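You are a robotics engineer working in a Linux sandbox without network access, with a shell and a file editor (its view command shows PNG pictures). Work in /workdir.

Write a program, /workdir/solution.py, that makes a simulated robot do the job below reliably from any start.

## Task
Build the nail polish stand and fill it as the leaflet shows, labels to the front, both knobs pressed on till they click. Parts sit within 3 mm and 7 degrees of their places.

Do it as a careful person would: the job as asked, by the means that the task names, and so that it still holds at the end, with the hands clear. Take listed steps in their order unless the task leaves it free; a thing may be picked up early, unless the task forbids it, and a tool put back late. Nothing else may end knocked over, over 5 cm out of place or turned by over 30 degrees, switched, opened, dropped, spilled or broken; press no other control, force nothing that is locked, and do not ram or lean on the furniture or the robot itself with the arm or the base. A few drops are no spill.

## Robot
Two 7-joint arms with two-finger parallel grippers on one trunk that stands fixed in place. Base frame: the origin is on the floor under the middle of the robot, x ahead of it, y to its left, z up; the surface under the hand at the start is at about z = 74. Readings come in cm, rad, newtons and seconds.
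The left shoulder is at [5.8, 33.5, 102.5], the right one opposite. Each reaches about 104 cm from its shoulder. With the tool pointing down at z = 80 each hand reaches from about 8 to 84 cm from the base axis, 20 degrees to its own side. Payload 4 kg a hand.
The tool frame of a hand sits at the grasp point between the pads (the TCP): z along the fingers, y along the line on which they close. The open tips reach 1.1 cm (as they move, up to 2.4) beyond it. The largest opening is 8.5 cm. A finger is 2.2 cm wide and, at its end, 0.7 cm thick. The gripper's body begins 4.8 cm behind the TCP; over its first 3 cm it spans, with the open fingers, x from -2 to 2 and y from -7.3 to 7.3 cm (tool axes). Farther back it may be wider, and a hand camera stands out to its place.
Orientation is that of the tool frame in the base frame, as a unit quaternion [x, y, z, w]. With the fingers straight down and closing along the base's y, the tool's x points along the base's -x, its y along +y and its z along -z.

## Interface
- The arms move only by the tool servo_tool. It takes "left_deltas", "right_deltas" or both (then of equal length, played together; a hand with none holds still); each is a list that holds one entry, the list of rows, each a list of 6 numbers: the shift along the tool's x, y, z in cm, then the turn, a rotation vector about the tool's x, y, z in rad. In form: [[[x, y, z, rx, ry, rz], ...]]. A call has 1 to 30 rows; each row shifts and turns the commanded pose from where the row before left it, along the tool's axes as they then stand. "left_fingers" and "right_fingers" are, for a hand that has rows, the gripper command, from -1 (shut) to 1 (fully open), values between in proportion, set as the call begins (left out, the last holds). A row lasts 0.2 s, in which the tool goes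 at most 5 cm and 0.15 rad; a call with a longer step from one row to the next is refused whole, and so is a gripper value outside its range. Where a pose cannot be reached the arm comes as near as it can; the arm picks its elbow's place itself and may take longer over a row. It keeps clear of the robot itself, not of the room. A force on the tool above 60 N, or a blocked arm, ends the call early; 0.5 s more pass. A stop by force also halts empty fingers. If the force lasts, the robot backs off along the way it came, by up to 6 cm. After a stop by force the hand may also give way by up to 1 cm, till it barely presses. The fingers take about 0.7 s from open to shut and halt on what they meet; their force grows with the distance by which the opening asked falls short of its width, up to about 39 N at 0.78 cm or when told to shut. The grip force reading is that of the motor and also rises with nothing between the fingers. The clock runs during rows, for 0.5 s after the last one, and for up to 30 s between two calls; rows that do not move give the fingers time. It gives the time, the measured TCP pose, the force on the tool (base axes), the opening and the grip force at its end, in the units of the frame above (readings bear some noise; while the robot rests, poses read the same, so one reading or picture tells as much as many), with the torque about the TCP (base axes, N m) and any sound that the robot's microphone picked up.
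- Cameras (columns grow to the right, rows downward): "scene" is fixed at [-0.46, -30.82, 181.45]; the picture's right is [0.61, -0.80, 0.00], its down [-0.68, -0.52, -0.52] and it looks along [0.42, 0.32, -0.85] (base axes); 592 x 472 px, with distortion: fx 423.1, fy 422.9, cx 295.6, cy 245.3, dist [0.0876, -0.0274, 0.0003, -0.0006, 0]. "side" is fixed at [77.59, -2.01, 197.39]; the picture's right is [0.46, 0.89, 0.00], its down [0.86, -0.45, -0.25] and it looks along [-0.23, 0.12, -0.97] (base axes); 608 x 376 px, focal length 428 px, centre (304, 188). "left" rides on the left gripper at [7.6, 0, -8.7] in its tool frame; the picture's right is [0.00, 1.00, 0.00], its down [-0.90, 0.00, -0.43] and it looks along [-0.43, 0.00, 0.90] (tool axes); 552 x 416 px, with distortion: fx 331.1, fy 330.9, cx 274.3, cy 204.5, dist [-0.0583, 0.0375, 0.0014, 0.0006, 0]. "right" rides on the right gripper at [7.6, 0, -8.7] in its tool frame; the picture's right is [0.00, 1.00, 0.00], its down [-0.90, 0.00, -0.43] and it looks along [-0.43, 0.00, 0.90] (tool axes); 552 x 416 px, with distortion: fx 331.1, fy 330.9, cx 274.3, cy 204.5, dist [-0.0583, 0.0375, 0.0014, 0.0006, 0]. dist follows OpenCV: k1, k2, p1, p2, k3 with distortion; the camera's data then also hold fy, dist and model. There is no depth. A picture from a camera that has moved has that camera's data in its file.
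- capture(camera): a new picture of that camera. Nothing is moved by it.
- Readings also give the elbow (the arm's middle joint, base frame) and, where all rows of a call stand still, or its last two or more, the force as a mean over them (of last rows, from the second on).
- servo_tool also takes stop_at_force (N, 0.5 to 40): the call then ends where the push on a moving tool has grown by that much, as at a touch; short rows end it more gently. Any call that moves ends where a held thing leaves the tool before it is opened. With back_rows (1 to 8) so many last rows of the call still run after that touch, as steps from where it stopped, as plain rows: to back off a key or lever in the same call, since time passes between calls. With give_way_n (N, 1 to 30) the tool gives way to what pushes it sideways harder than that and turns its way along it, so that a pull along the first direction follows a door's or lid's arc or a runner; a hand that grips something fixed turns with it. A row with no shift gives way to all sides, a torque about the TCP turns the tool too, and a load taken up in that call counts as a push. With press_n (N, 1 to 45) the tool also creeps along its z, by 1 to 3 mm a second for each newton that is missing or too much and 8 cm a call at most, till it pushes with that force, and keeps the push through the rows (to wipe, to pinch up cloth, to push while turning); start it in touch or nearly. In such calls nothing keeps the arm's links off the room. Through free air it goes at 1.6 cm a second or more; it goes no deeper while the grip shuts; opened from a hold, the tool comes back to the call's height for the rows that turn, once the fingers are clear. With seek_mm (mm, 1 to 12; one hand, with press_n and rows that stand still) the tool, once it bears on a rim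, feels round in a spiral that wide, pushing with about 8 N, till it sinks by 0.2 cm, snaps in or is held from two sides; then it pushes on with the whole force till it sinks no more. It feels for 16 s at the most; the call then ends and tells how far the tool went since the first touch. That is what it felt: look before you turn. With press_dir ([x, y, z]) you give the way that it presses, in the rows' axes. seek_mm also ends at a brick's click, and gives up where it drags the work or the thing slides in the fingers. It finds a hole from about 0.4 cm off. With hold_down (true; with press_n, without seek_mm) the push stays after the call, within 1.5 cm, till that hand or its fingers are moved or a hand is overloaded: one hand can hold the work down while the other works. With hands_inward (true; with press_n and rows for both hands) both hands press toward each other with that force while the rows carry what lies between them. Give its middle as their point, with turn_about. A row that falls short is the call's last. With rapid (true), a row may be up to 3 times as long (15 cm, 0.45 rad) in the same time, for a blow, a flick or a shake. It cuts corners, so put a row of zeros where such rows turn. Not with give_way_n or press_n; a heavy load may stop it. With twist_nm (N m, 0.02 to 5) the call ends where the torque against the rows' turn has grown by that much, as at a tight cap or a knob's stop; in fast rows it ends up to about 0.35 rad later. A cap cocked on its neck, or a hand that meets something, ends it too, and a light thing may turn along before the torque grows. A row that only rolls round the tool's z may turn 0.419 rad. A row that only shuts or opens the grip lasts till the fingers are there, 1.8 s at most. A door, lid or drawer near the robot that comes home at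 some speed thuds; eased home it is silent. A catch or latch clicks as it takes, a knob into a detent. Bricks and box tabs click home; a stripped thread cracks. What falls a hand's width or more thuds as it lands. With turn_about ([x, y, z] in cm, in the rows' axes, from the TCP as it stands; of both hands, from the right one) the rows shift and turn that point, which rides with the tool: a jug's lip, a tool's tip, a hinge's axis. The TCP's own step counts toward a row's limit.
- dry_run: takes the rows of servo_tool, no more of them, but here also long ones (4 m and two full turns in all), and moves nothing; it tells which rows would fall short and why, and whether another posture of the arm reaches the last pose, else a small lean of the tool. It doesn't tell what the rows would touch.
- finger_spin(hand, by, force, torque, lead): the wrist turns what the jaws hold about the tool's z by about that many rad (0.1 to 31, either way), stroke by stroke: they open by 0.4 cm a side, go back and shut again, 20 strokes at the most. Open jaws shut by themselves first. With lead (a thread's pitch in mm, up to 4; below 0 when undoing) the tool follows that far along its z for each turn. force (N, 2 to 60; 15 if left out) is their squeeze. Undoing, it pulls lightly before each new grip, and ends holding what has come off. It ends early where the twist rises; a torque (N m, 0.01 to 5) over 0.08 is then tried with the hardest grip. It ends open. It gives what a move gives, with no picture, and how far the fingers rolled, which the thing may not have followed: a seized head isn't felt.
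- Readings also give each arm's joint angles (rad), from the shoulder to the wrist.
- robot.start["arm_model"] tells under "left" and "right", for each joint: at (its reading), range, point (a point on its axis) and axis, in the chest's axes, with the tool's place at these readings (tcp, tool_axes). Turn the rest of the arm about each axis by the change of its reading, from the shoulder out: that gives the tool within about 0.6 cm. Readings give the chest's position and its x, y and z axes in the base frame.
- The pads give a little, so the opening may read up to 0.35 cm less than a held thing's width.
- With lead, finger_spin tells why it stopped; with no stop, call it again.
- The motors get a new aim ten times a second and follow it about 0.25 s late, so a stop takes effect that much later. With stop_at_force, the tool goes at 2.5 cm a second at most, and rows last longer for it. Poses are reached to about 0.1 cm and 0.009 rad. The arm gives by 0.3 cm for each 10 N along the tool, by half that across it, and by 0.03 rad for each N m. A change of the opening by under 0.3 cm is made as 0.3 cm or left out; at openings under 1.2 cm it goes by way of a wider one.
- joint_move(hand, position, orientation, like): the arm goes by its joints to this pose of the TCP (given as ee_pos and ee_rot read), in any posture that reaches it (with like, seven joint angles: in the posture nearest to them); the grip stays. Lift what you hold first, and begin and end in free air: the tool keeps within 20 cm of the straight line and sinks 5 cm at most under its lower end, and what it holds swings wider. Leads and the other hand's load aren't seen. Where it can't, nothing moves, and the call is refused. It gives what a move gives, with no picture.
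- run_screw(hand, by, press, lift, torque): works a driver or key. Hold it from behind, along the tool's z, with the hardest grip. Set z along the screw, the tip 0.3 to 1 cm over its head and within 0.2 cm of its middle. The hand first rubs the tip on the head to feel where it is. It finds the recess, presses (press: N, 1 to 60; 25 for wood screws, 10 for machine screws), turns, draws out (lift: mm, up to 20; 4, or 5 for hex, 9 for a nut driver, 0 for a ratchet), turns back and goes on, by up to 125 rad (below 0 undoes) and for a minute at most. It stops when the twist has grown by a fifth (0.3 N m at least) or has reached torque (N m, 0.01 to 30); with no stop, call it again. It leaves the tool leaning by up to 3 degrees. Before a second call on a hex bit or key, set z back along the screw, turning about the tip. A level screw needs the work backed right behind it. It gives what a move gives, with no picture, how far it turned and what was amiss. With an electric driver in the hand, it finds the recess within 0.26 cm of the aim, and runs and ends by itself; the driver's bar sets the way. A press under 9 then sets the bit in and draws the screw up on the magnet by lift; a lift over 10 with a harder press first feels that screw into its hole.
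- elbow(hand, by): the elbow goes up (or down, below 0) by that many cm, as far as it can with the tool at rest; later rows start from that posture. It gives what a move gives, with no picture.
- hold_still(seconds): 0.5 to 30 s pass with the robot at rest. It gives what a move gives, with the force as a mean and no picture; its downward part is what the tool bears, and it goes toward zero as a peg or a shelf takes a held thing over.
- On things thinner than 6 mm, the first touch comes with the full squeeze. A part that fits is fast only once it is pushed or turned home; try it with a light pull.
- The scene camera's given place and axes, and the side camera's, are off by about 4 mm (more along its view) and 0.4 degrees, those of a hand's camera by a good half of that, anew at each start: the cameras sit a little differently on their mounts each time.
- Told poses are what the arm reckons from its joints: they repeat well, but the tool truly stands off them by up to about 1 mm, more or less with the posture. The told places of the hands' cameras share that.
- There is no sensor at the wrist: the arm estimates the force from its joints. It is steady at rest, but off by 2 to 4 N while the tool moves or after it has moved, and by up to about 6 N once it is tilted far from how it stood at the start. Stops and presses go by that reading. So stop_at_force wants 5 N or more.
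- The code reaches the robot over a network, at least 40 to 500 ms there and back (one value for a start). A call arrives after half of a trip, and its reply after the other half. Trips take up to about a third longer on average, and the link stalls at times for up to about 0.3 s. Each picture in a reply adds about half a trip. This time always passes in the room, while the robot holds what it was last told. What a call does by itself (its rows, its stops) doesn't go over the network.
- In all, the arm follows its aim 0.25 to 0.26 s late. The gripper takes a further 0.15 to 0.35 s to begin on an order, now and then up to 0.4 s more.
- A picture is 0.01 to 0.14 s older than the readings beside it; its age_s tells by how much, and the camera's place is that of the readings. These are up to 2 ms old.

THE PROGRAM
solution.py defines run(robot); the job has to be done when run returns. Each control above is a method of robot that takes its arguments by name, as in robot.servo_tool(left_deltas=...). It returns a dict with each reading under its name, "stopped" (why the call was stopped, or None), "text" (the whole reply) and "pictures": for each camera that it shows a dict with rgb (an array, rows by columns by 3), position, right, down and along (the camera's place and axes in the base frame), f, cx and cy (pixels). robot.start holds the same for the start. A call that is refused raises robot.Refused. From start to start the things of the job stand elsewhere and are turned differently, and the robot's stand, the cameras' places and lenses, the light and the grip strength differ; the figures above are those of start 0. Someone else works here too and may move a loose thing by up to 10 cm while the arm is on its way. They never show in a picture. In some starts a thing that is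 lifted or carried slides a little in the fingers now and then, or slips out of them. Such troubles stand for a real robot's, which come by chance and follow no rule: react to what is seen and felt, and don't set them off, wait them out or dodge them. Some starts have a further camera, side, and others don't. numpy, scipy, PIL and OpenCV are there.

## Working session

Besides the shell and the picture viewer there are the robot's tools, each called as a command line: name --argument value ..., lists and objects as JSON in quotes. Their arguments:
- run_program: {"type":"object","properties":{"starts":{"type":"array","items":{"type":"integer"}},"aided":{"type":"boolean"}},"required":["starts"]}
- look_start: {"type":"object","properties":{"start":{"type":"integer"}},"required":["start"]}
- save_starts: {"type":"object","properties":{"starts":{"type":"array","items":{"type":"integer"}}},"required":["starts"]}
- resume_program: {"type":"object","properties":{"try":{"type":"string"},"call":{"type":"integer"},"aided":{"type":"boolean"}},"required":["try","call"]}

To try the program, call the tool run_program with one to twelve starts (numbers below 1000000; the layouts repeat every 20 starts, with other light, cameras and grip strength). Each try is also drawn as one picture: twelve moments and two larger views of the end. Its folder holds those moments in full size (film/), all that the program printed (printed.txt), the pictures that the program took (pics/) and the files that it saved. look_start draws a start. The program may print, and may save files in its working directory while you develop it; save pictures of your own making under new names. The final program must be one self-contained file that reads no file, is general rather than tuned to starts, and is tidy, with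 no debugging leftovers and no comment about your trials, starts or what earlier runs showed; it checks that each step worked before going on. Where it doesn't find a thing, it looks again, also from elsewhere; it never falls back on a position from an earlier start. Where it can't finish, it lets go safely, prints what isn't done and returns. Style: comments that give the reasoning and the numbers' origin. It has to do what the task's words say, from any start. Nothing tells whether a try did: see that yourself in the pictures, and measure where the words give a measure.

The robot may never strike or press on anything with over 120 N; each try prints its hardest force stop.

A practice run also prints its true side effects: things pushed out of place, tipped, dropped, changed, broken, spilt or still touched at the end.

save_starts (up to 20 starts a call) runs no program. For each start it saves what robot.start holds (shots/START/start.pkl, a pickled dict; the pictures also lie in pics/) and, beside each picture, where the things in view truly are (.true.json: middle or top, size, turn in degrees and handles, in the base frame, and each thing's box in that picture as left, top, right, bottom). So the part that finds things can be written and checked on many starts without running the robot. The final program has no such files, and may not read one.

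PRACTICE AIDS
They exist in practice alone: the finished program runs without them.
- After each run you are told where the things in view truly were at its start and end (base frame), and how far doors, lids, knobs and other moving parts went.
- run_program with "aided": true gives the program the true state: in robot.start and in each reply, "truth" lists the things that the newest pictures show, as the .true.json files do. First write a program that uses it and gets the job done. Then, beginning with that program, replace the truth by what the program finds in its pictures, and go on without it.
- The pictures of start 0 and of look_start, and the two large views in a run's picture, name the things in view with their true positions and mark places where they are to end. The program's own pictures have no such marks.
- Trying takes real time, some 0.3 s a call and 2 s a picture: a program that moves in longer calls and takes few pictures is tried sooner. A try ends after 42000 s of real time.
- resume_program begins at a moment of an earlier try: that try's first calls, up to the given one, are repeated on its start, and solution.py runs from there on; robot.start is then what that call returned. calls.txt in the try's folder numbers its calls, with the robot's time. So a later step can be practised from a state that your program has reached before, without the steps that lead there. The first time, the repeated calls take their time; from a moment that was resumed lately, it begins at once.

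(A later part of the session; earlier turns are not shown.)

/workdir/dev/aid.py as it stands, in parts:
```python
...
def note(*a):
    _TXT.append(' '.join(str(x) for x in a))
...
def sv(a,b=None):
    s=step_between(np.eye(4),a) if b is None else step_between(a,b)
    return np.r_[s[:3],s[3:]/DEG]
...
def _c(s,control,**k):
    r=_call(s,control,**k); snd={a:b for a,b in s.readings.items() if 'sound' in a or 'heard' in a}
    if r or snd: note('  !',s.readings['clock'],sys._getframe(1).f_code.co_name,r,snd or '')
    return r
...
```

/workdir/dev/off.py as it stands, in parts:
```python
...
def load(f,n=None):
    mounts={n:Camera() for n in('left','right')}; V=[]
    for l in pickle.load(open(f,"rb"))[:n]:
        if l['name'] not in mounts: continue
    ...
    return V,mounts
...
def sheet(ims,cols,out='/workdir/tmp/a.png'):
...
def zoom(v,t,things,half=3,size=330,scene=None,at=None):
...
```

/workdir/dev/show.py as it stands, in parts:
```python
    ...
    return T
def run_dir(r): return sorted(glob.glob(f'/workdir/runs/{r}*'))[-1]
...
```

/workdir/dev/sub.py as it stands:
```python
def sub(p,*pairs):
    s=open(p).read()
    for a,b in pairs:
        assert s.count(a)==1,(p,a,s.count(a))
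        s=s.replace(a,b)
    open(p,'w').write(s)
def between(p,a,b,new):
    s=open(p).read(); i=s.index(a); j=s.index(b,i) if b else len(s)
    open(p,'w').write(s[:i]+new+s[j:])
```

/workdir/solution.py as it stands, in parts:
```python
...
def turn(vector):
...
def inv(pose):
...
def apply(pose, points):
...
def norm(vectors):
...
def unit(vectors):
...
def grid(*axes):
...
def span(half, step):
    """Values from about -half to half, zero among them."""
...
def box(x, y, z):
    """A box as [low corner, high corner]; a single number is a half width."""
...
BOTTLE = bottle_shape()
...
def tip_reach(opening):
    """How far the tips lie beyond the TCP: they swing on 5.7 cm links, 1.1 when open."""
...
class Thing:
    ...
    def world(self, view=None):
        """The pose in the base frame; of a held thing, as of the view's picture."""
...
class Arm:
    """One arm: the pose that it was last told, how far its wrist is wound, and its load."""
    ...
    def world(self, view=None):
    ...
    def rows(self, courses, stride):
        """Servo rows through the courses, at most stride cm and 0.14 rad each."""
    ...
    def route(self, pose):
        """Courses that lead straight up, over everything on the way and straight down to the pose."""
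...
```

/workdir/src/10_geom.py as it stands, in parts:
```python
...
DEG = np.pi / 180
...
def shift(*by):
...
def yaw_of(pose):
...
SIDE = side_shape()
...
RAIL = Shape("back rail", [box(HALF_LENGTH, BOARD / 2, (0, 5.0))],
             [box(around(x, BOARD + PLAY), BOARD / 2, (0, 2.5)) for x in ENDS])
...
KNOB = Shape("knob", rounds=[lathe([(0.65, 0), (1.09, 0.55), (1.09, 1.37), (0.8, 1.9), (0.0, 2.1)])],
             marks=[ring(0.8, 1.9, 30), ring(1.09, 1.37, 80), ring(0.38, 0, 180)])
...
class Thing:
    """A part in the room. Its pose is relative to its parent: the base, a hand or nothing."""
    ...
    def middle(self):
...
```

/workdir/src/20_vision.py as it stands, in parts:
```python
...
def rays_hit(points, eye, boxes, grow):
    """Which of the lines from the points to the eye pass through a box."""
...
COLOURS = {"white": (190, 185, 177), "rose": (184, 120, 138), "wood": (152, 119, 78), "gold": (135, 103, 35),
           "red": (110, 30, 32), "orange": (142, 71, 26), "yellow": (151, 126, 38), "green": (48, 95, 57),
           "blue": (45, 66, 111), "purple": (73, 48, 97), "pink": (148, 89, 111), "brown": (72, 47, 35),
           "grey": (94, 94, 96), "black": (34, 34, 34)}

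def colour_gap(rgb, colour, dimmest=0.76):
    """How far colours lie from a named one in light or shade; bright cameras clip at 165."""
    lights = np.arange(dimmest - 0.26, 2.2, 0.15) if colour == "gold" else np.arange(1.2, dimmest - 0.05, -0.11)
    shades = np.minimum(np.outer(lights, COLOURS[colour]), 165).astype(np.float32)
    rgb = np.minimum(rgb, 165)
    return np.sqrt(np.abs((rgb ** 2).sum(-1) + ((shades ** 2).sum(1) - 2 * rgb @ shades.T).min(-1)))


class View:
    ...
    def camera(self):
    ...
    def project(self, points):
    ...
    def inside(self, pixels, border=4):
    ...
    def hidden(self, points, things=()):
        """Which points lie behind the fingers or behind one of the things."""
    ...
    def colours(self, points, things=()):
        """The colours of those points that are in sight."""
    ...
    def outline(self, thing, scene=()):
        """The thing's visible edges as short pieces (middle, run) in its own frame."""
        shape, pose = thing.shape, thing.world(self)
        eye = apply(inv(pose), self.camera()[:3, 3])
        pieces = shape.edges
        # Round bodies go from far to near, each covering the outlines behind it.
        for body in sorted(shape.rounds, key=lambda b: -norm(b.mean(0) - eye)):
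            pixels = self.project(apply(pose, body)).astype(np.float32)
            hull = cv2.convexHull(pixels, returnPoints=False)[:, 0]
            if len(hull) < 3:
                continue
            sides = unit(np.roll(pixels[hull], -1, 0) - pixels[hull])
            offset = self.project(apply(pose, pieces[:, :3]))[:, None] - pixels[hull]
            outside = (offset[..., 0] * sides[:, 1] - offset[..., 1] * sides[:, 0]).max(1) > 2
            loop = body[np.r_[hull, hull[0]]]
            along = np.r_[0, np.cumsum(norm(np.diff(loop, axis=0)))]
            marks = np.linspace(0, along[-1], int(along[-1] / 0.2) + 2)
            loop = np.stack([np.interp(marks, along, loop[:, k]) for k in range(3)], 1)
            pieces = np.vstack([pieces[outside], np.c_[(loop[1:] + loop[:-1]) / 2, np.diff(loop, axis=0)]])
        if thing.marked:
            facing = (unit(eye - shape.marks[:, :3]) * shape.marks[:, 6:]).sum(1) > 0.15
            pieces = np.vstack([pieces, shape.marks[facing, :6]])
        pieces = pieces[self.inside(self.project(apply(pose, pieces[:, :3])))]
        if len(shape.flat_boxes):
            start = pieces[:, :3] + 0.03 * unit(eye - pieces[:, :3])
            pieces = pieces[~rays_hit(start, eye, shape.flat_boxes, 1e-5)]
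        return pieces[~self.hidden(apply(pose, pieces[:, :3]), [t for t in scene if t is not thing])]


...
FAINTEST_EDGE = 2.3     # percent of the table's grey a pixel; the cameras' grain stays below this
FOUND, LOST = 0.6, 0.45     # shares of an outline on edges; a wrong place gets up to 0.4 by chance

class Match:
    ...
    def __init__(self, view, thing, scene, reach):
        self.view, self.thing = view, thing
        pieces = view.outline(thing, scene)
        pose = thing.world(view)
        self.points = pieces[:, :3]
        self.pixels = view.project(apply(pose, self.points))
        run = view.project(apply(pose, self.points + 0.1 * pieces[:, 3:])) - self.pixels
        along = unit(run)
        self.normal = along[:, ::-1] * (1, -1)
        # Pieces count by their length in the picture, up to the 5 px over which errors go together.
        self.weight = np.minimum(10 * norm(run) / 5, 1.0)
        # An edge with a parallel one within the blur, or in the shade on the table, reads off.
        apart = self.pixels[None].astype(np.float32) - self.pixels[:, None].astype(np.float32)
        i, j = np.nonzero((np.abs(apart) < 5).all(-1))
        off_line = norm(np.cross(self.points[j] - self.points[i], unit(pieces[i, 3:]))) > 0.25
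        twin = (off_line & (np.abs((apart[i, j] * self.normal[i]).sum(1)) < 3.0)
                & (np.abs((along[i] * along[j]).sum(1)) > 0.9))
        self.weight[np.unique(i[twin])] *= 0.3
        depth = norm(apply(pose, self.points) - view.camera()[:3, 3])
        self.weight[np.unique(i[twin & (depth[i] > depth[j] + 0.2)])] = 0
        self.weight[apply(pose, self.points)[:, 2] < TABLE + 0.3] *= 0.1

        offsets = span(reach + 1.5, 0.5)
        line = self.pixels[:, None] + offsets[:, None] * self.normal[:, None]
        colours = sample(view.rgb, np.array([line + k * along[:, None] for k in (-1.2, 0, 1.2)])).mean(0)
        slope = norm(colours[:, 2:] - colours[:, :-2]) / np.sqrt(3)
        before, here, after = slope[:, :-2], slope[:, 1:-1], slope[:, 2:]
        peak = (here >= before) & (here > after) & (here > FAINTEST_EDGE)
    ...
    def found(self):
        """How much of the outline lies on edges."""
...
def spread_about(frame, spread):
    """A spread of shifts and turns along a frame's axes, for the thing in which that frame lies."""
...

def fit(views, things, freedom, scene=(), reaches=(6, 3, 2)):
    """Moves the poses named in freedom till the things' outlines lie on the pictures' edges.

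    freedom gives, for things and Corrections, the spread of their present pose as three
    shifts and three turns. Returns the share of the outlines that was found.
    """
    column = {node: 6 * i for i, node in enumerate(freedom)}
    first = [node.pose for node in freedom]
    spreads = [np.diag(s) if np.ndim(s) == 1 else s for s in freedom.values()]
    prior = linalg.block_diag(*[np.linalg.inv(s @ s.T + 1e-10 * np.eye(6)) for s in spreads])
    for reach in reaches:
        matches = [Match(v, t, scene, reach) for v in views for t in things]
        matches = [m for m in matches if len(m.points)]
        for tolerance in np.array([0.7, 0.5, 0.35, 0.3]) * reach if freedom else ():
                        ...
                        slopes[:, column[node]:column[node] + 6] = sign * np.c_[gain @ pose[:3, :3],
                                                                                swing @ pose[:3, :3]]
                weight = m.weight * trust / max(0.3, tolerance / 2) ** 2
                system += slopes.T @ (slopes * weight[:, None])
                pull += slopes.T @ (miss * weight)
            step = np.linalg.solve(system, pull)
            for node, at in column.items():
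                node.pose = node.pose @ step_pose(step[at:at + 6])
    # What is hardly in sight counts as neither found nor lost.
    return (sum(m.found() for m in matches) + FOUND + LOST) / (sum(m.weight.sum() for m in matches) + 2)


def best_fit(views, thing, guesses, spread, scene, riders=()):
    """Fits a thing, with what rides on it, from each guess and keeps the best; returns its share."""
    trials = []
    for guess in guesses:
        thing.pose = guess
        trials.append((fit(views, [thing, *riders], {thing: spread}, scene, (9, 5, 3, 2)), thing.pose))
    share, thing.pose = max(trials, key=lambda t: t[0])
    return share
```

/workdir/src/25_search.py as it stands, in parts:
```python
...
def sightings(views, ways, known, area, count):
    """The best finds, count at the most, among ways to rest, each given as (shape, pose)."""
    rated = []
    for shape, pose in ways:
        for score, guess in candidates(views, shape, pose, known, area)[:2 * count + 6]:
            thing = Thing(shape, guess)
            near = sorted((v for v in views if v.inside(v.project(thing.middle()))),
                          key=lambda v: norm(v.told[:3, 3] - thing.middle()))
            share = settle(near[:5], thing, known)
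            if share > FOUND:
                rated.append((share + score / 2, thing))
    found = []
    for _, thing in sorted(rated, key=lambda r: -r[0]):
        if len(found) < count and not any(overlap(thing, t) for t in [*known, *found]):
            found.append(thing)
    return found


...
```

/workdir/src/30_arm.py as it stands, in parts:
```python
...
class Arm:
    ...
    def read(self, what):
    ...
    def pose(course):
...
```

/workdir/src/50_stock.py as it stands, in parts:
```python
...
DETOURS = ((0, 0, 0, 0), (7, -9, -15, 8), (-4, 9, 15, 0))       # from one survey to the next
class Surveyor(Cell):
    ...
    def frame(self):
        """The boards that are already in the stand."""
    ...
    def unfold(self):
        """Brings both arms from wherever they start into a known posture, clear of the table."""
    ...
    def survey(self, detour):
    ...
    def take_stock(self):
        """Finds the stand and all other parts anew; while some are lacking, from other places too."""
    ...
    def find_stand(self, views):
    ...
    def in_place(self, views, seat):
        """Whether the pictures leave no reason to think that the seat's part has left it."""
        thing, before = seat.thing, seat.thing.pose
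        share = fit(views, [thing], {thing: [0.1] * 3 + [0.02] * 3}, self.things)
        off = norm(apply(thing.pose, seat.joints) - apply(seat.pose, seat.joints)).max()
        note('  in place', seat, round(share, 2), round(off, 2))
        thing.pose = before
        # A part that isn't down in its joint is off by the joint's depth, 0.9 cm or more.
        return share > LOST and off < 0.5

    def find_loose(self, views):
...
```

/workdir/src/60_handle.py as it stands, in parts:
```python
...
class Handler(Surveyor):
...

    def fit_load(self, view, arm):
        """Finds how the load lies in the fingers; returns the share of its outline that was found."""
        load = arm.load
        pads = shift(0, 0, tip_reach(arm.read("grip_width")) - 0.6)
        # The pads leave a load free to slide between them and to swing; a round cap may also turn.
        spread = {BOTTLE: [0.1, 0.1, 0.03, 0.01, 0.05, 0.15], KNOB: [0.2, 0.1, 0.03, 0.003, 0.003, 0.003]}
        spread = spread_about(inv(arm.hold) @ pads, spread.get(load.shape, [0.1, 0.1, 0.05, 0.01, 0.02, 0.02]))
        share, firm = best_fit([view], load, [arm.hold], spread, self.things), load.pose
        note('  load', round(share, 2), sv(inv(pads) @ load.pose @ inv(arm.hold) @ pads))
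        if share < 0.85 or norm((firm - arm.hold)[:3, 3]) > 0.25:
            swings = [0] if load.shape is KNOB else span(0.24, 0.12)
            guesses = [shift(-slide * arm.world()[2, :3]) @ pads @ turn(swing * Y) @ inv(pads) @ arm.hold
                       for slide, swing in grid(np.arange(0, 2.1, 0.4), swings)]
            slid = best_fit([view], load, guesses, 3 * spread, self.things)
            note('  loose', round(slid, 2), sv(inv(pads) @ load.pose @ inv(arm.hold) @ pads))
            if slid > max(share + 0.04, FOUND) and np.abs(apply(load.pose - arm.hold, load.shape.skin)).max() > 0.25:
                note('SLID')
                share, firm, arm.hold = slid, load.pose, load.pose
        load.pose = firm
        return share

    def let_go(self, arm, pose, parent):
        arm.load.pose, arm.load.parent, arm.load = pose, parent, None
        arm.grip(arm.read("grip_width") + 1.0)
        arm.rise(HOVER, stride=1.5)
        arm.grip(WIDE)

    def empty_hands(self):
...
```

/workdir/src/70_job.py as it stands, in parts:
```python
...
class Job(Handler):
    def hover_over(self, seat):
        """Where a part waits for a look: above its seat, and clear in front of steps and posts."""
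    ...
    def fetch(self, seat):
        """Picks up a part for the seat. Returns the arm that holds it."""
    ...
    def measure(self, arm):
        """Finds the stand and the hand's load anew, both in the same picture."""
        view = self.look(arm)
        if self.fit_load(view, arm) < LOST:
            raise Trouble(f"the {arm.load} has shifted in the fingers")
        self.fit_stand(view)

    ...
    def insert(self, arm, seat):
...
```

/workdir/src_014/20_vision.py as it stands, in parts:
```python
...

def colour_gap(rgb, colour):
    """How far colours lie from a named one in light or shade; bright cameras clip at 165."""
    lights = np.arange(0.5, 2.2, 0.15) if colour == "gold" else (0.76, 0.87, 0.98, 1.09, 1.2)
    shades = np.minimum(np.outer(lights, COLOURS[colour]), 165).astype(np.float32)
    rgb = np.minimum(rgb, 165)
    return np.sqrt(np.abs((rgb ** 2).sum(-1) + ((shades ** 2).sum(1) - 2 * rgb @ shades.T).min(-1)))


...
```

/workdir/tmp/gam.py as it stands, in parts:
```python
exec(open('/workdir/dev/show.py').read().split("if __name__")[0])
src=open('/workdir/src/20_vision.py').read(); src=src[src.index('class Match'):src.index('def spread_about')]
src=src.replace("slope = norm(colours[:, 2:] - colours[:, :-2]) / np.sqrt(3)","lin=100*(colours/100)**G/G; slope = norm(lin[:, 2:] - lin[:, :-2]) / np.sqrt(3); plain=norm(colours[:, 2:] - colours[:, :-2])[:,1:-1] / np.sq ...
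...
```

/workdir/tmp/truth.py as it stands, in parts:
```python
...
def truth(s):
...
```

```bash
cd /workdir && cat > tmp/cand.py <<'EOF'
exec(open('/workdir/dev/stock.py').read().split("\nif __name__")[0])
_s=settle; _c=candidates; SC={}
def candidates(v,shape,*a):
    r=_c(v,shape,*a)
    for s,p in r: SC[p.tobytes()]=s
    return r
def settle(views,t,known):
    s=SC[t.pose.tobytes()]; r=_s(views,t,known)
    if t.shape in(SIDE,KNOB,RAIL): print(t,t.middle()[:2].round(0),round(yaw_of(t.pose)/DEG),'score %.2f share %.2f'%(s,r),len(views))
    return r
j=Job(R); V,j.mounts=load(run_dir('016_start25')+'/log.pkl',14); j.find_stand(V); j.find_loose(V)
k=Thing(KNOB,shift(31.25,10.94,74))
ims=[zoom(v,k,[k],half=5,size=260,scene=j.things) for v in V if v.inside(v.project(k.middle()))]
sheet(ims,5)
EOF
python3 tmp/cand.py
```

```text
side [ 57.000  28.000] -81 score 0.61 share 0.81 4
side [ 56.000  32.000] -81 score 0.59 share 0.79 4
side [ 68.000  35.000] 105 score 0.50 share 0.33 4
side [ 71.000  59.000] 117 score 0.41 share 0.25 2
side [ 67.000  30.000] 97 score 0.40 share 0.32 4
side [ 69.000  30.000] 94 score 0.40 share 0.29 4
side [ 67.000  55.000] 113 score 0.39 share 0.24 2
side [ 72.000  53.000] 105 score 0.38 share 0.26 2
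side [ 82.000 -42.000] 93 score 0.37 share 0.95 1
side [ 63.000  29.000] 97 score 0.35 share 0.31 4
back rail [ 55.000  37.000] 9 score 0.85 share 0.82 5
back rail [ 65.000 -28.000] 92 score 0.59 share 0.51 5
back rail [ 64.000 -12.000] 91 score 0.46 share 0.44 4
back rail [ 85.000 -16.000] 90 score 0.40 share 0.27 3
back rail [ 85.000 -25.000] 89 score 0.38 share 0.23 4
back rail [ 63.000  34.000] 13 score 0.35 share 0.42 4
back rail [ 73.000  57.000] 85 score 0.35 share 0.43 2
back rail [ 73.000  53.000] 85 score 0.34 share 0.38 3
knob [ 26.000   5.000] 40 score 0.65 share 0.60 5
knob [ 31.000  11.000] 10 score 0.65 share 0.49 5
knob [ 39.000  29.000] 72 score 0.62 share 0.90 5
knob [ 72.000  75.000] 10 score 0.58 share 0.35 1
knob [ 52.000  75.000] 5 score 0.52 share 0.36 2
knob [ 19.000 -65.000] 10 score 0.46 share 0.39 2
knob [ 70.000  49.000] 80 score 0.46 share 0.47 3
knob [ 81.000 -67.000] 80 score 0.44 share 0.27 2
knob [ 74.000 -60.000] 50 score 0.43 share 0.12 2
knob [ 62.000 -57.000] 80 score 0.38 share 0.16 2
```

View /workdir/tmp/a.png

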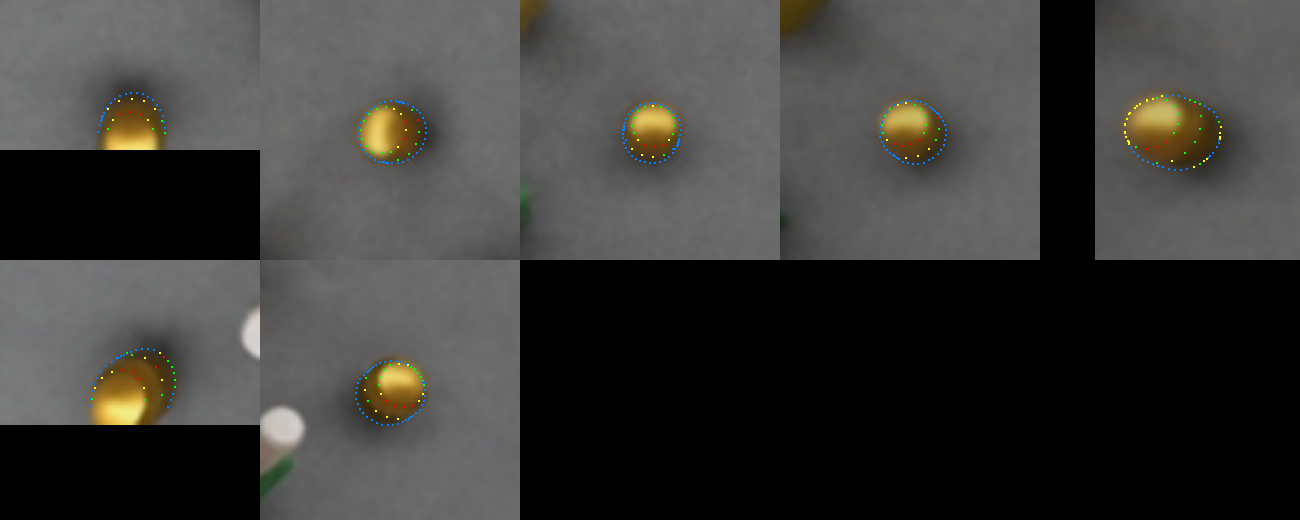

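```bash
cd /workdir && python3 - <<'EOF'
exec(open('dev/sub.py').read())
sub('src/20_vision.py',
('''def colour_gap(rgb, colour, dimmest=0.76):''','def colour_gap(rgb, colour):'),
('''np.arange(dimmest - 0.26, 2.2, 0.15) if colour == "gold" else np.arange(1.2, dimmest - 0.05, -0.11)''','''np.arange(0.5, 2.2, 0.15) if colour == "gold" else (0.76, 0.87, 0.98, 1.09, 1.2)'''),
('''"""The thing's visible edges as short pieces (middle, run) in its own frame."""''','''"""The thing's visible edges as short pieces in its own frame: middles, runs, and which are marks."""'''),
('''        if thing.marked:
            facing = (unit(eye - shape.marks[:, :3]) * shape.marks[:, 6:]).sum(1) > 0.15
            pieces = np.vstack([pieces, shape.marks[facing, :6]])
''','''        marks = shape.marks[thing.marked & ((unit(eye - shape.marks[:, :3]) * shape.marks[:, 6:]).sum(1) > 0.15)]
        pieces = np.c_[np.vstack([pieces, marks[:, :6]]), np.repeat((0, 1), (len(pieces), len(marks)))]
'''),
('''        return pieces[~self.hidden(apply(pose, pieces[:, :3]), [t for t in scene if t is not thing])]
''','''        pieces = pieces[~self.hidden(apply(pose, pieces[:, :3]), [t for t in scene if t is not thing])]
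        return pieces[:, :3], pieces[:, 3:6], pieces[:, 6] > 0
'''),
('''        pieces = view.outline(thing, scene)
        pose = thing.world(view)
        self.points = pieces[:, :3]
''','''        self.points, runs, is_mark = view.outline(thing, scene)
        pose = thing.world(view)
'''),
('0.1 * pieces[:, 3:]','0.1 * runs'),('unit(pieces[i, 3:])','unit(runs[i])'),
('twin = (off_line & (','twin = (off_line & ~is_mark[j] & ('),
('twin & (depth[i] > depth[j] + 0.2)','twin & (is_mark[i] | (depth[i] > depth[j] + 0.2))'),
('scene=(), reaches=(6, 3, 2)):','scene=(), reaches=(6, 3, 2), unseen=0.0):'),
('''Returns the share of the outlines that was found.
''','''Returns the share of the outlines that was found; for things that
    are hardly in sight it tends to unseen.
'''),
('''    # What is hardly in sight counts as neither found nor lost.
    return (sum(m.found() for m in matches) + FOUND + LOST) / (sum(m.weight.sum() for m in matches) + 2)''',
'''    little = things[0].shape.radius / 2
    return (sum(m.found() for m in matches) + unseen * little) / (sum(m.weight.sum() for m in matches) + little)'''),
('''def best_fit(views, thing, guesses, spread, scene, riders=()):
    """Fits a thing, with what rides on it, from each guess and keeps the best; returns its share."""
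''','''def best_fit(views, thing, guesses, spread, scene, riders=(), rate=float):
    """Fits a thing, with what rides on it, from each guess and keeps the best; returns its rated share."""
'''),
('''        trials.append((fit(views, [thing, *riders], {thing: spread}, scene, (9, 5, 3, 2)), thing.pose))''',
'''        trials.append((rate(fit(views, [thing, *riders], {thing: spread}, scene, (9, 5, 3, 2))), thing.pose))'''),
('FOUND, LOST = 0.6, 0.45     # shares of an outline on edges; a wrong place gets up to 0.4 by chance','FOUND = 0.6             # share of an outline on edges; a wrong place gets up to a half by chance'))
sub('src/25_search.py',('''            if share > FOUND:''','''            if share > FOUND and len(near) > 1:'''))
sub('src/50_stock.py',('''[0.1] * 3 + [0.02] * 3}, self.things)''','''[0.1] * 3 + [0.02] * 3}, self.things, unseen=1.0)'''),('share > LOST and','share > 0.68 and'))
open('src/40_kit.py','a').write('''

def likeness(view, bottle, known):
    """How well light and dark on a bottle that faces the camera agree with its white cap and label."""
    eye = apply(inv(bottle.world(view)), view.camera()[:3, 3])
    axis = grid(span(0.3, 0.3), [0], np.arange(1.6, 7.3, 0.2))
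    points = np.vstack([grid(np.linspace(-1.1, 1.1, 9), [-1.3], np.arange(0.35, 3.4, 0.2)),
                        axis[~rays_hit(axis, eye, box(1.3, (-1.35, -1.25), (0, 3.7))[None], 0)]])
    white = rays_hit(points, eye, np.array([box(0.92, (-1.32, -1.28), (1.26, 2.92)), box(0.65, 0.65, (4.12, 7.6))]), 0)
    channel, others = np.argmin(COLOURS[bottle.colour]), [t for t in known if t is not bottle]
    light, dark = [np.log(view.colours(apply(bottle.world(view), points[part]), others)[:, channel] + 10)
                   for part in (white, ~white)]
    if min(len(light), len(dark)) < 5:
        return 0.0
    return np.corrcoef(np.r_[light, dark], np.repeat((1, 0), (len(light), len(dark))))[0, 1]
''')
between('src/60_handle.py','    def fit_load','    def let_go','''    def fit_load(self, view, arm):
        """Finds how the load lies in the fingers; returns the share of its outline that was found."""
        load = arm.load
        pads = shift(0, 0, tip_reach(arm.read("grip_width")) - 0.6)
        # The pads leave a load free to slide between them and to swing; a round cap may also turn.
        spread = {BOTTLE: [0.1, 0.1, 0.03, 0.01, 0.05, 0.15], KNOB: [0.2, 0.1, 0.03, 0.003, 0.003, 0.003]}
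        spread = spread_about(inv(arm.hold) @ pads, spread.get(load.shape, [0.1, 0.1, 0.05, 0.01, 0.02, 0.02]))

        def rate(share):
            """A label's print has edges enough to hold a wrong fit, so its light and dark count too."""
            return share * (likeness(view, load, self.things) if load.shape is BOTTLE else 1.0)

        firm = best_fit([view], load, [arm.hold], spread, self.things)
        note('  load', round(firm, 2), sv(inv(pads) @ load.pose @ inv(arm.hold) @ pads), round(rate(1), 2))
        if firm < 0.85 or norm(apply(load.pose - arm.hold, load.shape.middle)) > 0.2:
            # What hangs right under the pads doesn't swing when it slides.
            firm, swings = rate(firm), [0] if load.shape in (BOTTLE, KNOB) else span(0.24, 0.12)
            guesses = [shift(-slide * arm.world()[2, :3]) @ pads @ turn(swing * Y) @ inv(pads) @ arm.hold
                       for slide, swing in grid(np.arange(-0.9, 2.2, 0.3), swings)]
            slid = best_fit([view], load, guesses, spread * (1, 1, 6, 1, 1, 1), self.things, rate=rate)
            note('  loose', round(firm, 2), round(slid, 2), sv(inv(pads) @ load.pose @ inv(arm.hold) @ pads))
            if slid > 1.12 * firm > 0:
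                note('SLID')
                arm.hold = load.pose
        return best_fit([view], load, [arm.hold], spread, self.things)

''')
sub('src/70_job.py',('self.fit_load(view, arm) < LOST','self.fit_load(view, arm) < 0.5'))
EOF
cat > dev/drop.py <<'EOF'
# ---- development only: lets go of the load on the way, to practise the recovery
DROP={'at':None}
_servo=Arm.servo
def _dservo(s,rows,**o):
    if DROP['at'] is None or s.load is None or o: return _servo(s,rows,**o)
    k=DROP['at']
    if k>=len(rows): DROP['at']=k-len(rows); return _servo(s,rows)
    DROP['at']=None
    if k: _servo(s,rows[:k])
    note('FALLEN forced',s.load,s.load.middle())
    _servo(s,rows[k:k+2],**{f'{s.name}_fingers':(s.read('grip_width')+.5)/4.25-1})
    return 'the held thing left the tool'
def arm_drop(job,arm,seat,fraction):
    DROP['at']=int(fraction*(len(arm.rows(arm.route(job.hover_over(seat)@inv(arm.load.pose)),3.0)[0])-1))
EOF
cat > dev/x_drops.py <<'EOF'
def _work(s):
    rng=np.random.default_rng(int(abs(s.readings['left_ee_pos'][0])*100))
    s.unfold(); s.take_stock()
    frame_first=s.base.pose[0,3]>50
    order=s.seats if frame_first else s.seats[::-1][:3]+s.seats[:6]
    if frame_first: order=order[:6]+order[16:][::-1]+order[6:16]
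    for i,seat in enumerate(order):
        note('==',seat)
        try:
            arm=s.fetch(seat)
            if not(frame_first and (i<6 or seat.colour in('brown','green'))): arm_drop(s,arm,seat,rng.uniform(0.1,1))
            s.insert(arm,seat)
        except (Trouble,RuntimeError) as e:
            note('TROUBLE',e)
            for a in s.arms: a.load=None
            s.empty_hands()
    note('STOCK'); s.survey(DETOURS[0])
Job.work=_work
EOF
python3 tmp/cand.py | grep -E 'share (0.[6-9]|1)'; cat src/*.py dev/aid.py dev/drop.py dev/x_drops.py > solution.py; python3 - <<'EOF'
import sys; sys.path.insert(0,'/workdir/tmp')
from truth import truth
print([(s,[ (round(t['centre'][0]),round(t['centre'][1]),round(t['yaw'])) for t in truth(s) if t['name']=='stand base'][0]) for s in range(20)])
EOF
```

```text
side [ 57.000  28.000] -81 score 0.61 share 0.79 4
side [ 56.000  32.000] -81 score 0.59 share 0.78 4
side [ 82.000 -42.000] 93 score 0.37 share 0.84 1
back rail [ 55.000  37.000] 9 score 0.87 share 0.83 5
knob [ 26.000   5.000] 40 score 0.65 share 0.80 5
knob [ 31.000  11.000] -4 score 0.65 share 0.75 5
knob [ 39.000  29.000] 66 score 0.62 share 0.80 5
knob [ 70.000  49.000] 80 score 0.46 share 0.61 3
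[(0, (54, 6, -87)), (1, (51, -6, -99)), (2, (54, 5, -102)), (3, (38, -8, 180)), (4, (48, -2, -93)), (5, (51, 11, -95)), (6, (53, -8, -96)), (7, (52, 9, -92)), (8, (54, 6, -91)), (9, (56, 10, -96)), (10, (47, 7, -179)), (11, (58, 5, -92)), (12, (38, -6, 178)), (13, (52, -5, -102)), (14, (60, 7, -92)), (15, (49, 2, -97)), (16, (56, 6, 174)), (17, (52, 6, -4)), (18, (48, 6, -90)), (19, (60, 2, -178))]
```

run_program --starts '[61,68,75,78]' --aided true

```text
start 61: the program ran to its end; ended at 954 s after 518 calls; force stops 0; side effects: none; picture: runs/017_start61/film.png
truly, at the start (base frame, cm): stand base middle [51.1, -6.2, 74.6], turned -99.0 degrees; stepped side middle [42.3, 12.7, 85.4], turned -86.0 degrees; stepped side middle [42.0, 16.6, 85.4], turned -86.0 degrees; back rail middle [41.5, 21.1, 77.0], turned 4.0 degrees; header sign middle [42.0, 42.3, 75.7], turned 79.0 degrees; three-well tier middle [40.5, -35.7, 74.7], turned -87.0 degrees; sealed polish middle [27.5, -40.3, 77.8], turned -2.0 degrees; sealed polish middle [32.4, -33.8, 77.8], turned -168.0 degrees; sealed polish middle [24.8, -22.0, 77.8], turned -91.0 degrees; four-well tier middle [60.4, -37.2, 74.7], turned -91.0 degrees; sealed polish middle [32.6, -23.8, 77.8], turned -76.0 degrees; sealed polish middle [34.3, -10.7, 77.8], turned -97.0 degrees; sealed polish middle [34.2, -43.6, 77.8], turned -102.0 degrees; sealed polish middle [24.9, -33.6, 77.8], turned -81.0 degrees; three-well tier middle [50.4, -37.8, 74.7], turned -92.0 degrees; sealed polish middle [35.8, -4.0, 77.8], turned -124.0 degrees
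truly, at the end (base frame, cm): stand base middle [52.1, -6.9, 74.6], turned -98.0 degrees; stepped side middle [56.2, -19.1, 85.9], turned -79.0 degrees; stepped side middle [52.7, -0.4, 85.9], turned -78.0 degrees; back rail middle [59.3, -8.8, 86.4], turned -79.0 degrees; header sign middle [65.8, -22.9, 75.7], turned 92.0 degrees; three-well tier middle [48.1, -11.0, 79.2], turned -79.0 degrees; sealed polish middle [27.5, -40.3, 77.8], turned -2.0 degrees; sealed polish middle [32.4, -33.8, 77.8], turned -168.0 degrees; sealed polish middle [24.8, -22.0, 77.8], turned -91.0 degrees; four-well tier middle [52.6, -10.1, 82.2], turned -79.0 degrees; sealed polish middle [32.6, -23.8, 77.8], turned -76.0 degrees; sealed polish middle [34.3, -10.7, 77.8], turned -97.0 degrees; sealed polish middle [34.2, -43.6, 77.8], turned -102.0 degrees; sealed polish middle [24.9, -33.6, 77.8], turned -81.0 degrees; three-well tier middle [57.2, -9.2, 85.2], turned -79.0 degrees; sealed polish middle [35.8, -4.0, 77.8], turned -124.0 degrees

start 68: the program ran to its end; ended at 820 s after 419 calls; force stops 0; side effects: none; picture: runs/017_start68/film.png
truly, at the start (base frame, cm): stand base middle [54.1, 5.9, 74.6], turned -91.0 degrees; stepped side middle [55.1, 23.7, 85.4], turned -77.0 degrees; stepped side middle [54.2, 27.6, 85.4], turned -77.0 degrees; back rail middle [53.0, 31.9, 77.0], turned 13.0 degrees; header sign middle [43.3, 46.4, 75.7], turned -8.0 degrees; three-well tier middle [47.1, -24.1, 74.7], turned -97.0 degrees; sealed polish middle [33.0, -35.7, 77.8], turned 64.0 degrees; sealed polish middle [40.3, -27.3, 77.8], turned -90.0 degrees; sealed polish middle [30.1, -2.6, 77.8], turned -99.0 degrees; four-well tier middle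 [63.3, -24.5, 74.7], turned -86.0 degrees; sealed polish middle [32.0, -11.6, 77.8], turned -71.0 degrees; sealed polish middle [36.9, -13.1, 77.8], turned -99.0 degrees; sealed polish middle [35.5, -30.5, 77.8], turned 113.0 degrees; sealed polish middle [31.3, -24.3, 77.8], turned -77.0 degrees; three-well tier middle [55.9, -21.6, 74.7], turned -91.0 degrees; sealed polish middle [35.3, -0.7, 77.8], turned -115.0 degrees
truly, at the end (base frame, cm): stand base middle [54.1, 5.9, 74.6], turned -91.0 degrees; stepped side middle [54.3, -3.6, 84.8], turned -91.0 degrees; stepped side middle [54.5, 15.4, 84.8], turned -91.0 degrees; back rail middle [60.5, 5.8, 85.2], turned 89.0 degrees; header sign middle [41.7, 5.9, 75.7], turned -86.0 degrees; three-well tier middle [57.2, 5.9, 84.1], turned -91.0 degrees; sealed polish middle [48.0, 10.6, 81.8], turned -91.0 degrees; sealed polish middle [47.9, 5.9, 81.8], turned -91.0 degrees; sealed polish middle [48.0, 1.4, 81.8], turned -91.0 degrees; four-well tier middle [52.6, 5.9, 81.1], turned -91.0 degrees; sealed polish middle [32.0, -11.6, 77.8], turned -71.0 degrees; sealed polish middle [36.9, -13.1, 77.8], turned -99.0 degrees; sealed polish middle [52.6, 3.6, 84.8], turned -90.0 degrees; sealed polish middle [52.5, -1.0, 84.8], turned -91.0 degrees; three-well tier middle [48.0, 6.0, 78.1], turned -91.0 degrees; sealed polish middle [35.3, -0.7, 77.8], turned -115.0 degrees

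start 75: the program ran to its end; ended at 125 s after 44 calls; force stops 0; side effects: ps knob1 is still touched; picture: runs/017_start75/film.png
truly, at the start (base frame, cm): stand base middle [48.9, 2.4, 74.6], turned -97.0 degrees; stepped side middle [51.2, 21.9, 85.4], turned -86.0 degrees; stepped side middle [50.9, 25.9, 85.4], turned -86.0 degrees; back rail middle [50.4, 30.3, 77.0], turned 4.0 degrees; header sign middle [51.6, 41.6, 75.7], turned 15.0 degrees; three-well tier middle [40.5, -23.8, 74.7], turned -98.0 degrees; sealed polish middle [30.1, -37.2, 77.8], turned -119.0 degrees; sealed polish middle [33.1, -23.8, 77.8], turned -98.0 degrees; sealed polish middle [25.7, -14.3, 77.8], turned -114.0 degrees; four-well tier middle [58.7, -23.8, 74.7], turned -83.0 degrees; sealed polish middle [33.8, -13.0, 77.8], turned -84.0 degrees; sealed polish middle [25.5, -7.7, 77.8], turned -85.0 degrees; sealed polish middle [32.8, -32.3, 77.8], turned -80.0 degrees; sealed polish middle [27.2, -27.6, 77.8], turned -96.0 degrees; three-well tier middle [49.6, -23.8, 74.7], turned -86.0 degrees; sealed polish middle [28.3, 3.5, 77.8], turned -89.0 degrees
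truly, at the end (base frame, cm): stand base middle [48.9, 2.4, 74.6], turned -97.0 degrees; stepped side middle [51.2, 21.9, 85.4], turned -86.0 degrees; stepped side middle [50.9, 25.9, 85.4], turned -86.0 degrees; back rail middle [50.4, 30.3, 77.0], turned 4.0 degrees; header sign middle [51.6, 41.6, 75.7], turned 15.0 degrees; three-well tier middle [40.5, -23.8, 74.7], turned -98.0 degrees; sealed polish middle [30.1, -37.2, 77.8], turned -119.0 degrees; sealed polish middle [33.1, -23.8, 77.8], turned -98.0 degrees; sealed polish middle [25.7, -14.3, 77.8], turned -114.0 degrees; four-well tier middle [58.7, -23.8, 74.7], turned -83.0 degrees; sealed polish middle [33.8, -13.0, 77.8], turned -84.0 degrees; sealed polish middle [25.5, -7.7, 77.8], turned -85.0 degrees; sealed polish middle [32.8, -32.3, 77.8], turned -80.0 degrees; sealed polish middle [27.2, -27.6, 77.8], turned -96.0 degrees; three-well tier middle [49.6, -23.8, 74.7], turned -86.0 degrees; sealed polish middle [28.3, 3.5, 77.8], turned -89.0 degrees
ose)
                                                                         ~~~~~~~~~~~^^
  File "solution.py", line 958, in actual
    a, b = [apply(s.thing.pose @ inv(s.pose), point) - point for s, point in
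                  ^^^^^^^^^^^^
AttributeError: 'NoneType' object has no attribute 'pose'

start 78: the program ran to its end; ended at 118 s after 44 calls; force stops 0; side effects: ps knob1 is still touched; picture: runs/017_start78/film.png
truly, at the start (base frame, cm): stand base middle [47.9, 5.7, 74.6], turned -90.0 degrees; stepped side middle [55.4, 23.6, 85.4], turned -73.0 degrees; stepped side middle [54.2, 27.4, 85.4], turned -73.0 degrees; back rail middle [52.7, 31.7, 77.0], turned 17.0 degrees; header sign middle [47.3, 45.7, 75.7], turned 162.0 degrees; three-well tier middle [41.1, -26.7, 74.7], turned -98.0 degrees; sealed polish middle [26.8, -29.6, 77.8], turned -69.0 degrees; sealed polish middle [33.2, -24.0, 77.8], turned -112.0 degrees; sealed polish middle [26.0, -12.8, 77.8], turned -150.0 degrees; four-well tier middle [61.2, -24.3, 74.7], turned -89.0 degrees; sealed polish middle [42.7, -10.1, 77.8], turned -62.0 degrees; sealed polish middle [29.4, -1.8, 77.8], turned -116.0 degrees; sealed polish middle [31.4, -37.3, 77.8], turned -38.0 degrees; sealed polish middle [32.2, -32.4, 77.8], turned -82.0 degrees; three-well tier middle [50.4, -33.1, 74.7], turned 84.0 degrees; sealed polish middle [33.9, 0.5, 77.8], turned -91.0 degrees
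truly, at the end (base frame, cm): stand base middle [47.9, 5.7, 74.6], turned -90.0 degrees; stepped side middle [55.4, 23.6, 85.4], turned -73.0 degrees; stepped side middle [54.2, 27.4, 85.4], turned -73.0 degrees; back rail middle [52.7, 31.7, 77.0], turned 17.0 degrees; header sign middle [47.3, 45.7, 75.7], turned 162.0 degrees; three-well tier middle [41.1, -26.7, 74.7], turned -98.0 degrees; sealed polish middle [26.8, -29.6, 77.8], turned -69.0 degrees; sealed polish middle [33.2, -24.0, 77.8], turned -112.0 degrees; sealed polish middle [26.0, -12.8, 77.8], turned -150.0 degrees; four-well tier middle [61.2, -24.3, 74.7], turned -89.0 degrees; sealed polish middle [42.7, -10.1, 77.8], turned -62.0 degrees; sealed polish middle [29.4, -1.8, 77.8], turned -116.0 degrees; sealed polish middle [31.4, -37.3, 77.8], turned -38.0 degrees; sealed polish middle [32.2, -32.4, 77.8], turned -82.0 degrees; three-well tier middle [50.4, -33.1, 74.7], turned 84.0 degrees; sealed polish middle [33.9, 0.5, 77.8], turned -91.0 degrees
ose)
                                                                         ~~~~~~~~~~~^^
  File "solution.py", line 958, in actual
    a, b = [apply(s.thing.pose @ inv(s.pose), point) - point for s, point in
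                  ^^^^^^^^^^^^
AttributeError: 'NoneType' object has no attribute 'pose'
```

```bash
cd /workdir; python3 dev/sum.py 017 | cut -c1-260; tail -22 runs/017_start75/notes.txt | head -3; sed -n '/== knob/,/Traceback/p' runs/017_start75/notes.txt | cut -c1-200
```

```text
-- 017_start61

STOCK 83.3 21 []@13 | side:SLID@22 | back rail:try1 | back rail:try2 | back rail:try3 | back rail:try4 | back rail:try5 | back rail:try6 | back rail:load 0.58@56 | back rail:SLID@56 | back rail:try7 | back rail:try8 | back rail:try9 | back rail:try10 | back ra
TROUBLE the back rail does not go in@64 | knob:closed 0.79@66 | knob:stand 0.77@67 | knob:load 0.73@68 | knob:stand 0.72@68 | knob:stand 0.73@69 | knob:load 0.79@70 | knob:stand 0.77@70 | knob:try1 | press 15 snap | knob:stand 0.77@71 | in knob 0.95 0.48@71 | 
TROUBLE the stand is not where it was@74 | header:load 0.75@78 | header:stand 0.79@78 | header:load 0.46@79 | header:SLID@79 | header:stand 0.47@79 | 
TROUBLE the stand is not where it was@79 | brown:pre 0.0@80 | 
TROUBLE the brown bottle is not where it was@80 | 
TROUBLE the grey bottle shows no label@88 | black:pre 0.65@89 | black:pre 0.6@90 | 
TROUBLE the black bottle is not where it was@90 | green:pre 0.77@98 | 
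TROUBLE the green bottle shows no label@98 | 
TROUBLE the blue bottle shows no label@106 | purple:pre 0.79@113 | 
TROUBLE the purple bottle shows no label@114 | pink:pre 0.69@115 | pink:pre 0.73@116 | pink:pre 0.62@117 | pink:pre 0.69@118 | pink:pre 0.62@119 | pink:pre 0.73@120 | pink:pre 0.65@121 | pink:pre 0.74@122 | 
TROUBLE the pink bottle shows no label@122 | red:pre 0.66@123 | red:pre 0.72@124 | red:pre 0.75@125 | red:pre 0.71@126 | red:pre 0.78@127 | red:pre 0.71@128 | red:pre 0.72@129 | red:pre 0.69@130 | 
TROUBLE the red bottle shows no label@130 | 
TROUBLE the orange bottle shows no label@138 | yellow:pre 0.0@139 | 
TROUBLE the yellow bottle is not where it was@139 | 
STOCK@139
-- 017_start68

STOCK 70.6 21 []@13 | press 15 snap | knob:load 0.58@52 | knob:load 0.57@53 | knob:load 0.57@54 | knob:SLID@54 | knob:try1 | press 15 snap | 
TROUBLE the header does not go in@69 | brown:pre 0.33@70 | 
TROUBLE the brown bottle is not where it was@70 | grey:pre 0.0@71 | 
TROUBLE the grey bottle is not where it was@71 | black:pre 0.15@72 | 
TROUBLE the black bottle is not where it was@72 | green:pre 0.17@73 | 
TROUBLE the green bottle is not where it was@73 | blue:pre 0.32@74 | 
TROUBLE the blue bottle is not where it was@74 | 
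STOCK@99
-- 017_start75

STOCK 69.0 21 []@13 | knob:closed 0.73@15 | 
AttributeError: 'NoneType' object has no attribute 'pose'@16
-- 017_start78

STOCK 65.3 21 []@13 | 
AttributeError: 'NoneType' object has no attribute 'pose'@16
    try: _run(robot)
         ~~~~^^^^^^^
  File "solution.py", line 1449, in run
== knob
  pic 14 left fetch
pre left 0.92 [-0.004  0.019  0.001 -0.002  0.030 -1.458] grasp [ 0.000  0.000 -1.000] 4.0
grip 2.2 27.8 [ 0.021 -0.015  0.085  0.136 -0.043  0.337]
  pic 15 left pick
closed 0.73
  pic 16 left measure
  load 0.98 [-0.023  0.000 -0.067  0.030  0.043 -0.001] 1.0
  stand 0.94 [-0.019 -0.025 -0.004 -0.052] lean []
Traceback (most recent call last):
```

View /workdir/runs/017_start61/film.png

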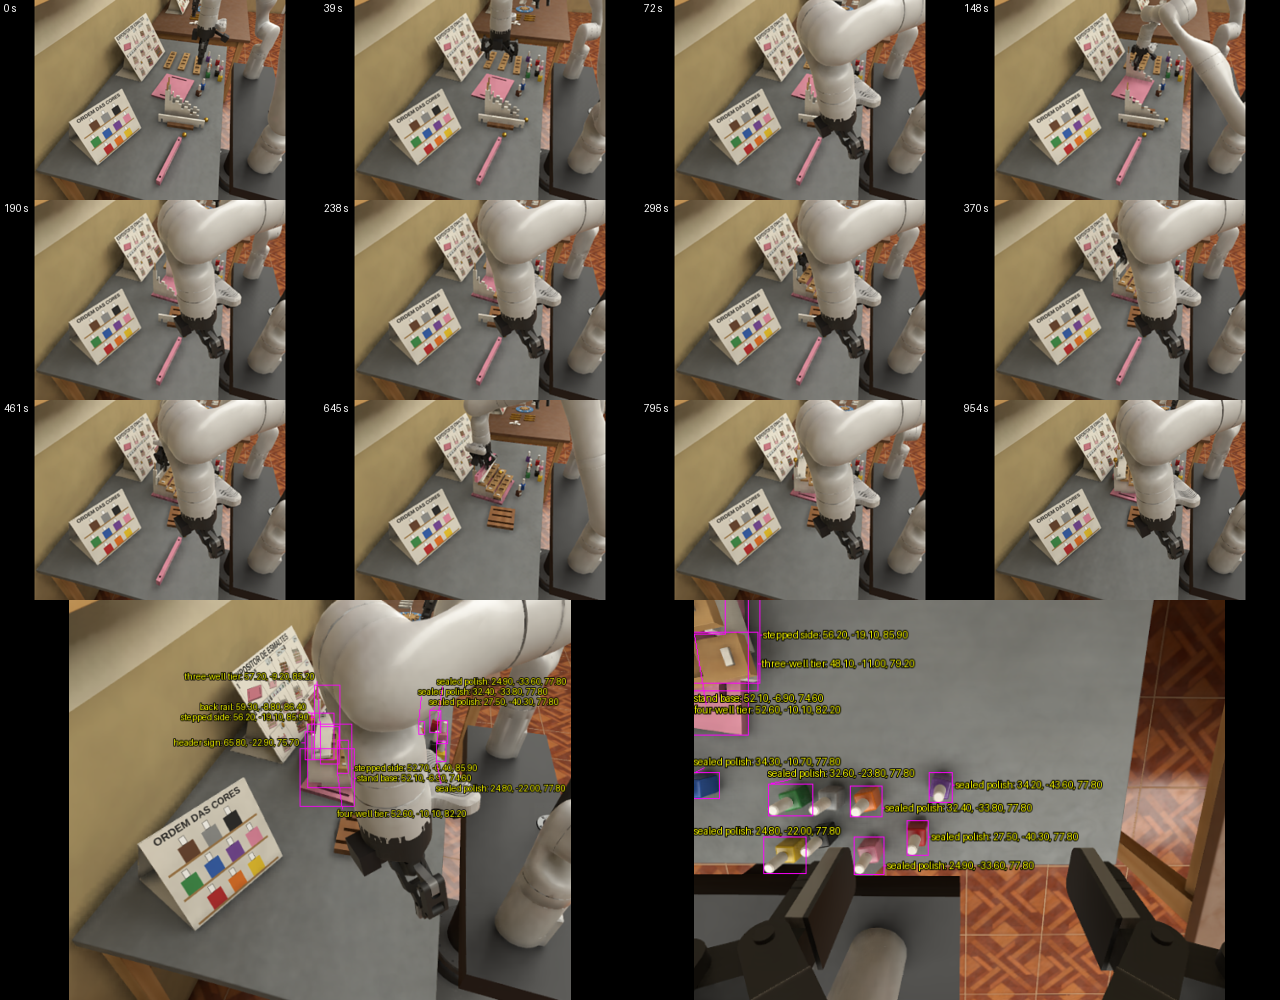

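```bash
cd /workdir && grep -n "_dservo\|def arm_drop\|arm_drop(" solution.py; sed -n '/== back rail/,/TROUBLE/p' runs/017_start61/notes.txt | grep -v 'pic\|  !' | cut -c1-130 | head -34; python3 dev/show2.py 3 1 017_61:41n 017_61:42n 017_61:64
```

```text
1490:def _dservo(s,rows,**o):
1499:def arm_drop(job,arm,seat,fraction):
1511:            if not(frame_first and (i<6 or seat.colour in('brown','green'))): arm_drop(s,arm,seat,rng.uniform(0.1,1))
== back rail
pre right 0.96 [-0.122 -0.005  0.004  0.002 -0.089 -0.034] grasp [ 0.000  0.000 -1.000] 2.7
grip 0.86 39.8 [-0.027 -0.038  0.041  0.049  0.013 -0.028]
closed 0.91
  load 0.9 [-0.001 -0.054  0.101 -0.016 -0.835 -0.001] 1.0
  stand 0.97 [-0.021  0.014 -0.001  0.027] lean [-0.042 -0.008]
    align 3 0.026
lowered [-0.003 -0.007  0.439 -0.002  0.010  0.177] [0.000 0.700 5.600]
  load 0.9 [-0.002 -0.053  0.121 -0.010 -3.122 -0.062] 1.0
  stand 0.96 [ 0.008 -0.013  0.016 -0.001] lean [-0.042 -0.123]
SEEN 0 [ 0.131  0.026  0.842  0.159  0.029 -0.183]
  load 0.9 [-0.003 -0.050  0.122 -0.006 -2.376 -0.048] 1.0
  stand 0.95 [ 0.003  0.001 -0.012  0.003] lean [-0.042 -0.003]
    align 3 0.027
lowered [-0.031  0.036  0.295 -0.030  0.005  0.155] [-0.300  0.600  5.200]
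  load 0.91 [-0.004 -0.065  0.152 -0.011 -4.493 -0.017] 1.0
  stand 0.96 [ 0.009 -0.001  0.014  0.061] lean [-0.042 -0.017]
SEEN 1 [ 0.084  0.010  0.652  0.103 -0.014 -0.181]
  load 0.91 [-0.004 -0.052  0.154  0.002 -3.966 -0.065] 1.0
  stand 0.94 [-0.017 -0.008  0.004 -0.064] lean [-0.042  0.011]
    align 5 0.033
lowered [-0.085  0.014  0.268 -0.084  0.009  0.089] [ 1.500 -0.800  6.400]
  load 0.9 [-0.004 -0.033  0.172  0.023 -5.270 -0.124] 1.0
  stand 0.97 [-0.008  0.035  0.000  0.041] lean [-0.042 -0.274]
SEEN 2 [ 0.037  0.005  0.492  0.046 -0.010 -0.108]
  load 0.91 [-0.006 -0.027  0.176  0.030 -5.338 -0.140] 1.0
  stand 0.94 [ 0.010 -0.028 -0.012 -0.010] lean [-0.042  0.020]
    align 1 0.014
lowered [0.037 0.117 0.374 0.038 0.113 0.151] [-0.600 -0.800  4.600]
  load 0.9 [-0.005 -0.078  0.181 -0.014 -5.853 -0.037] 1.0
  stand 0.98 [ 0.035  0.006 -0.018 -0.030] lean [-0.042  0.356]
SEEN 3 [0.010 0.044 0.484 0.014 0.030 0.098]
  load 0.91 [-0.009 -0.048  0.183  0.015 -5.736 -0.051] 1.0
  stand 0.96 [-0.030 -0.007  0.018  0.045] lean [-0.042  0.152]
```

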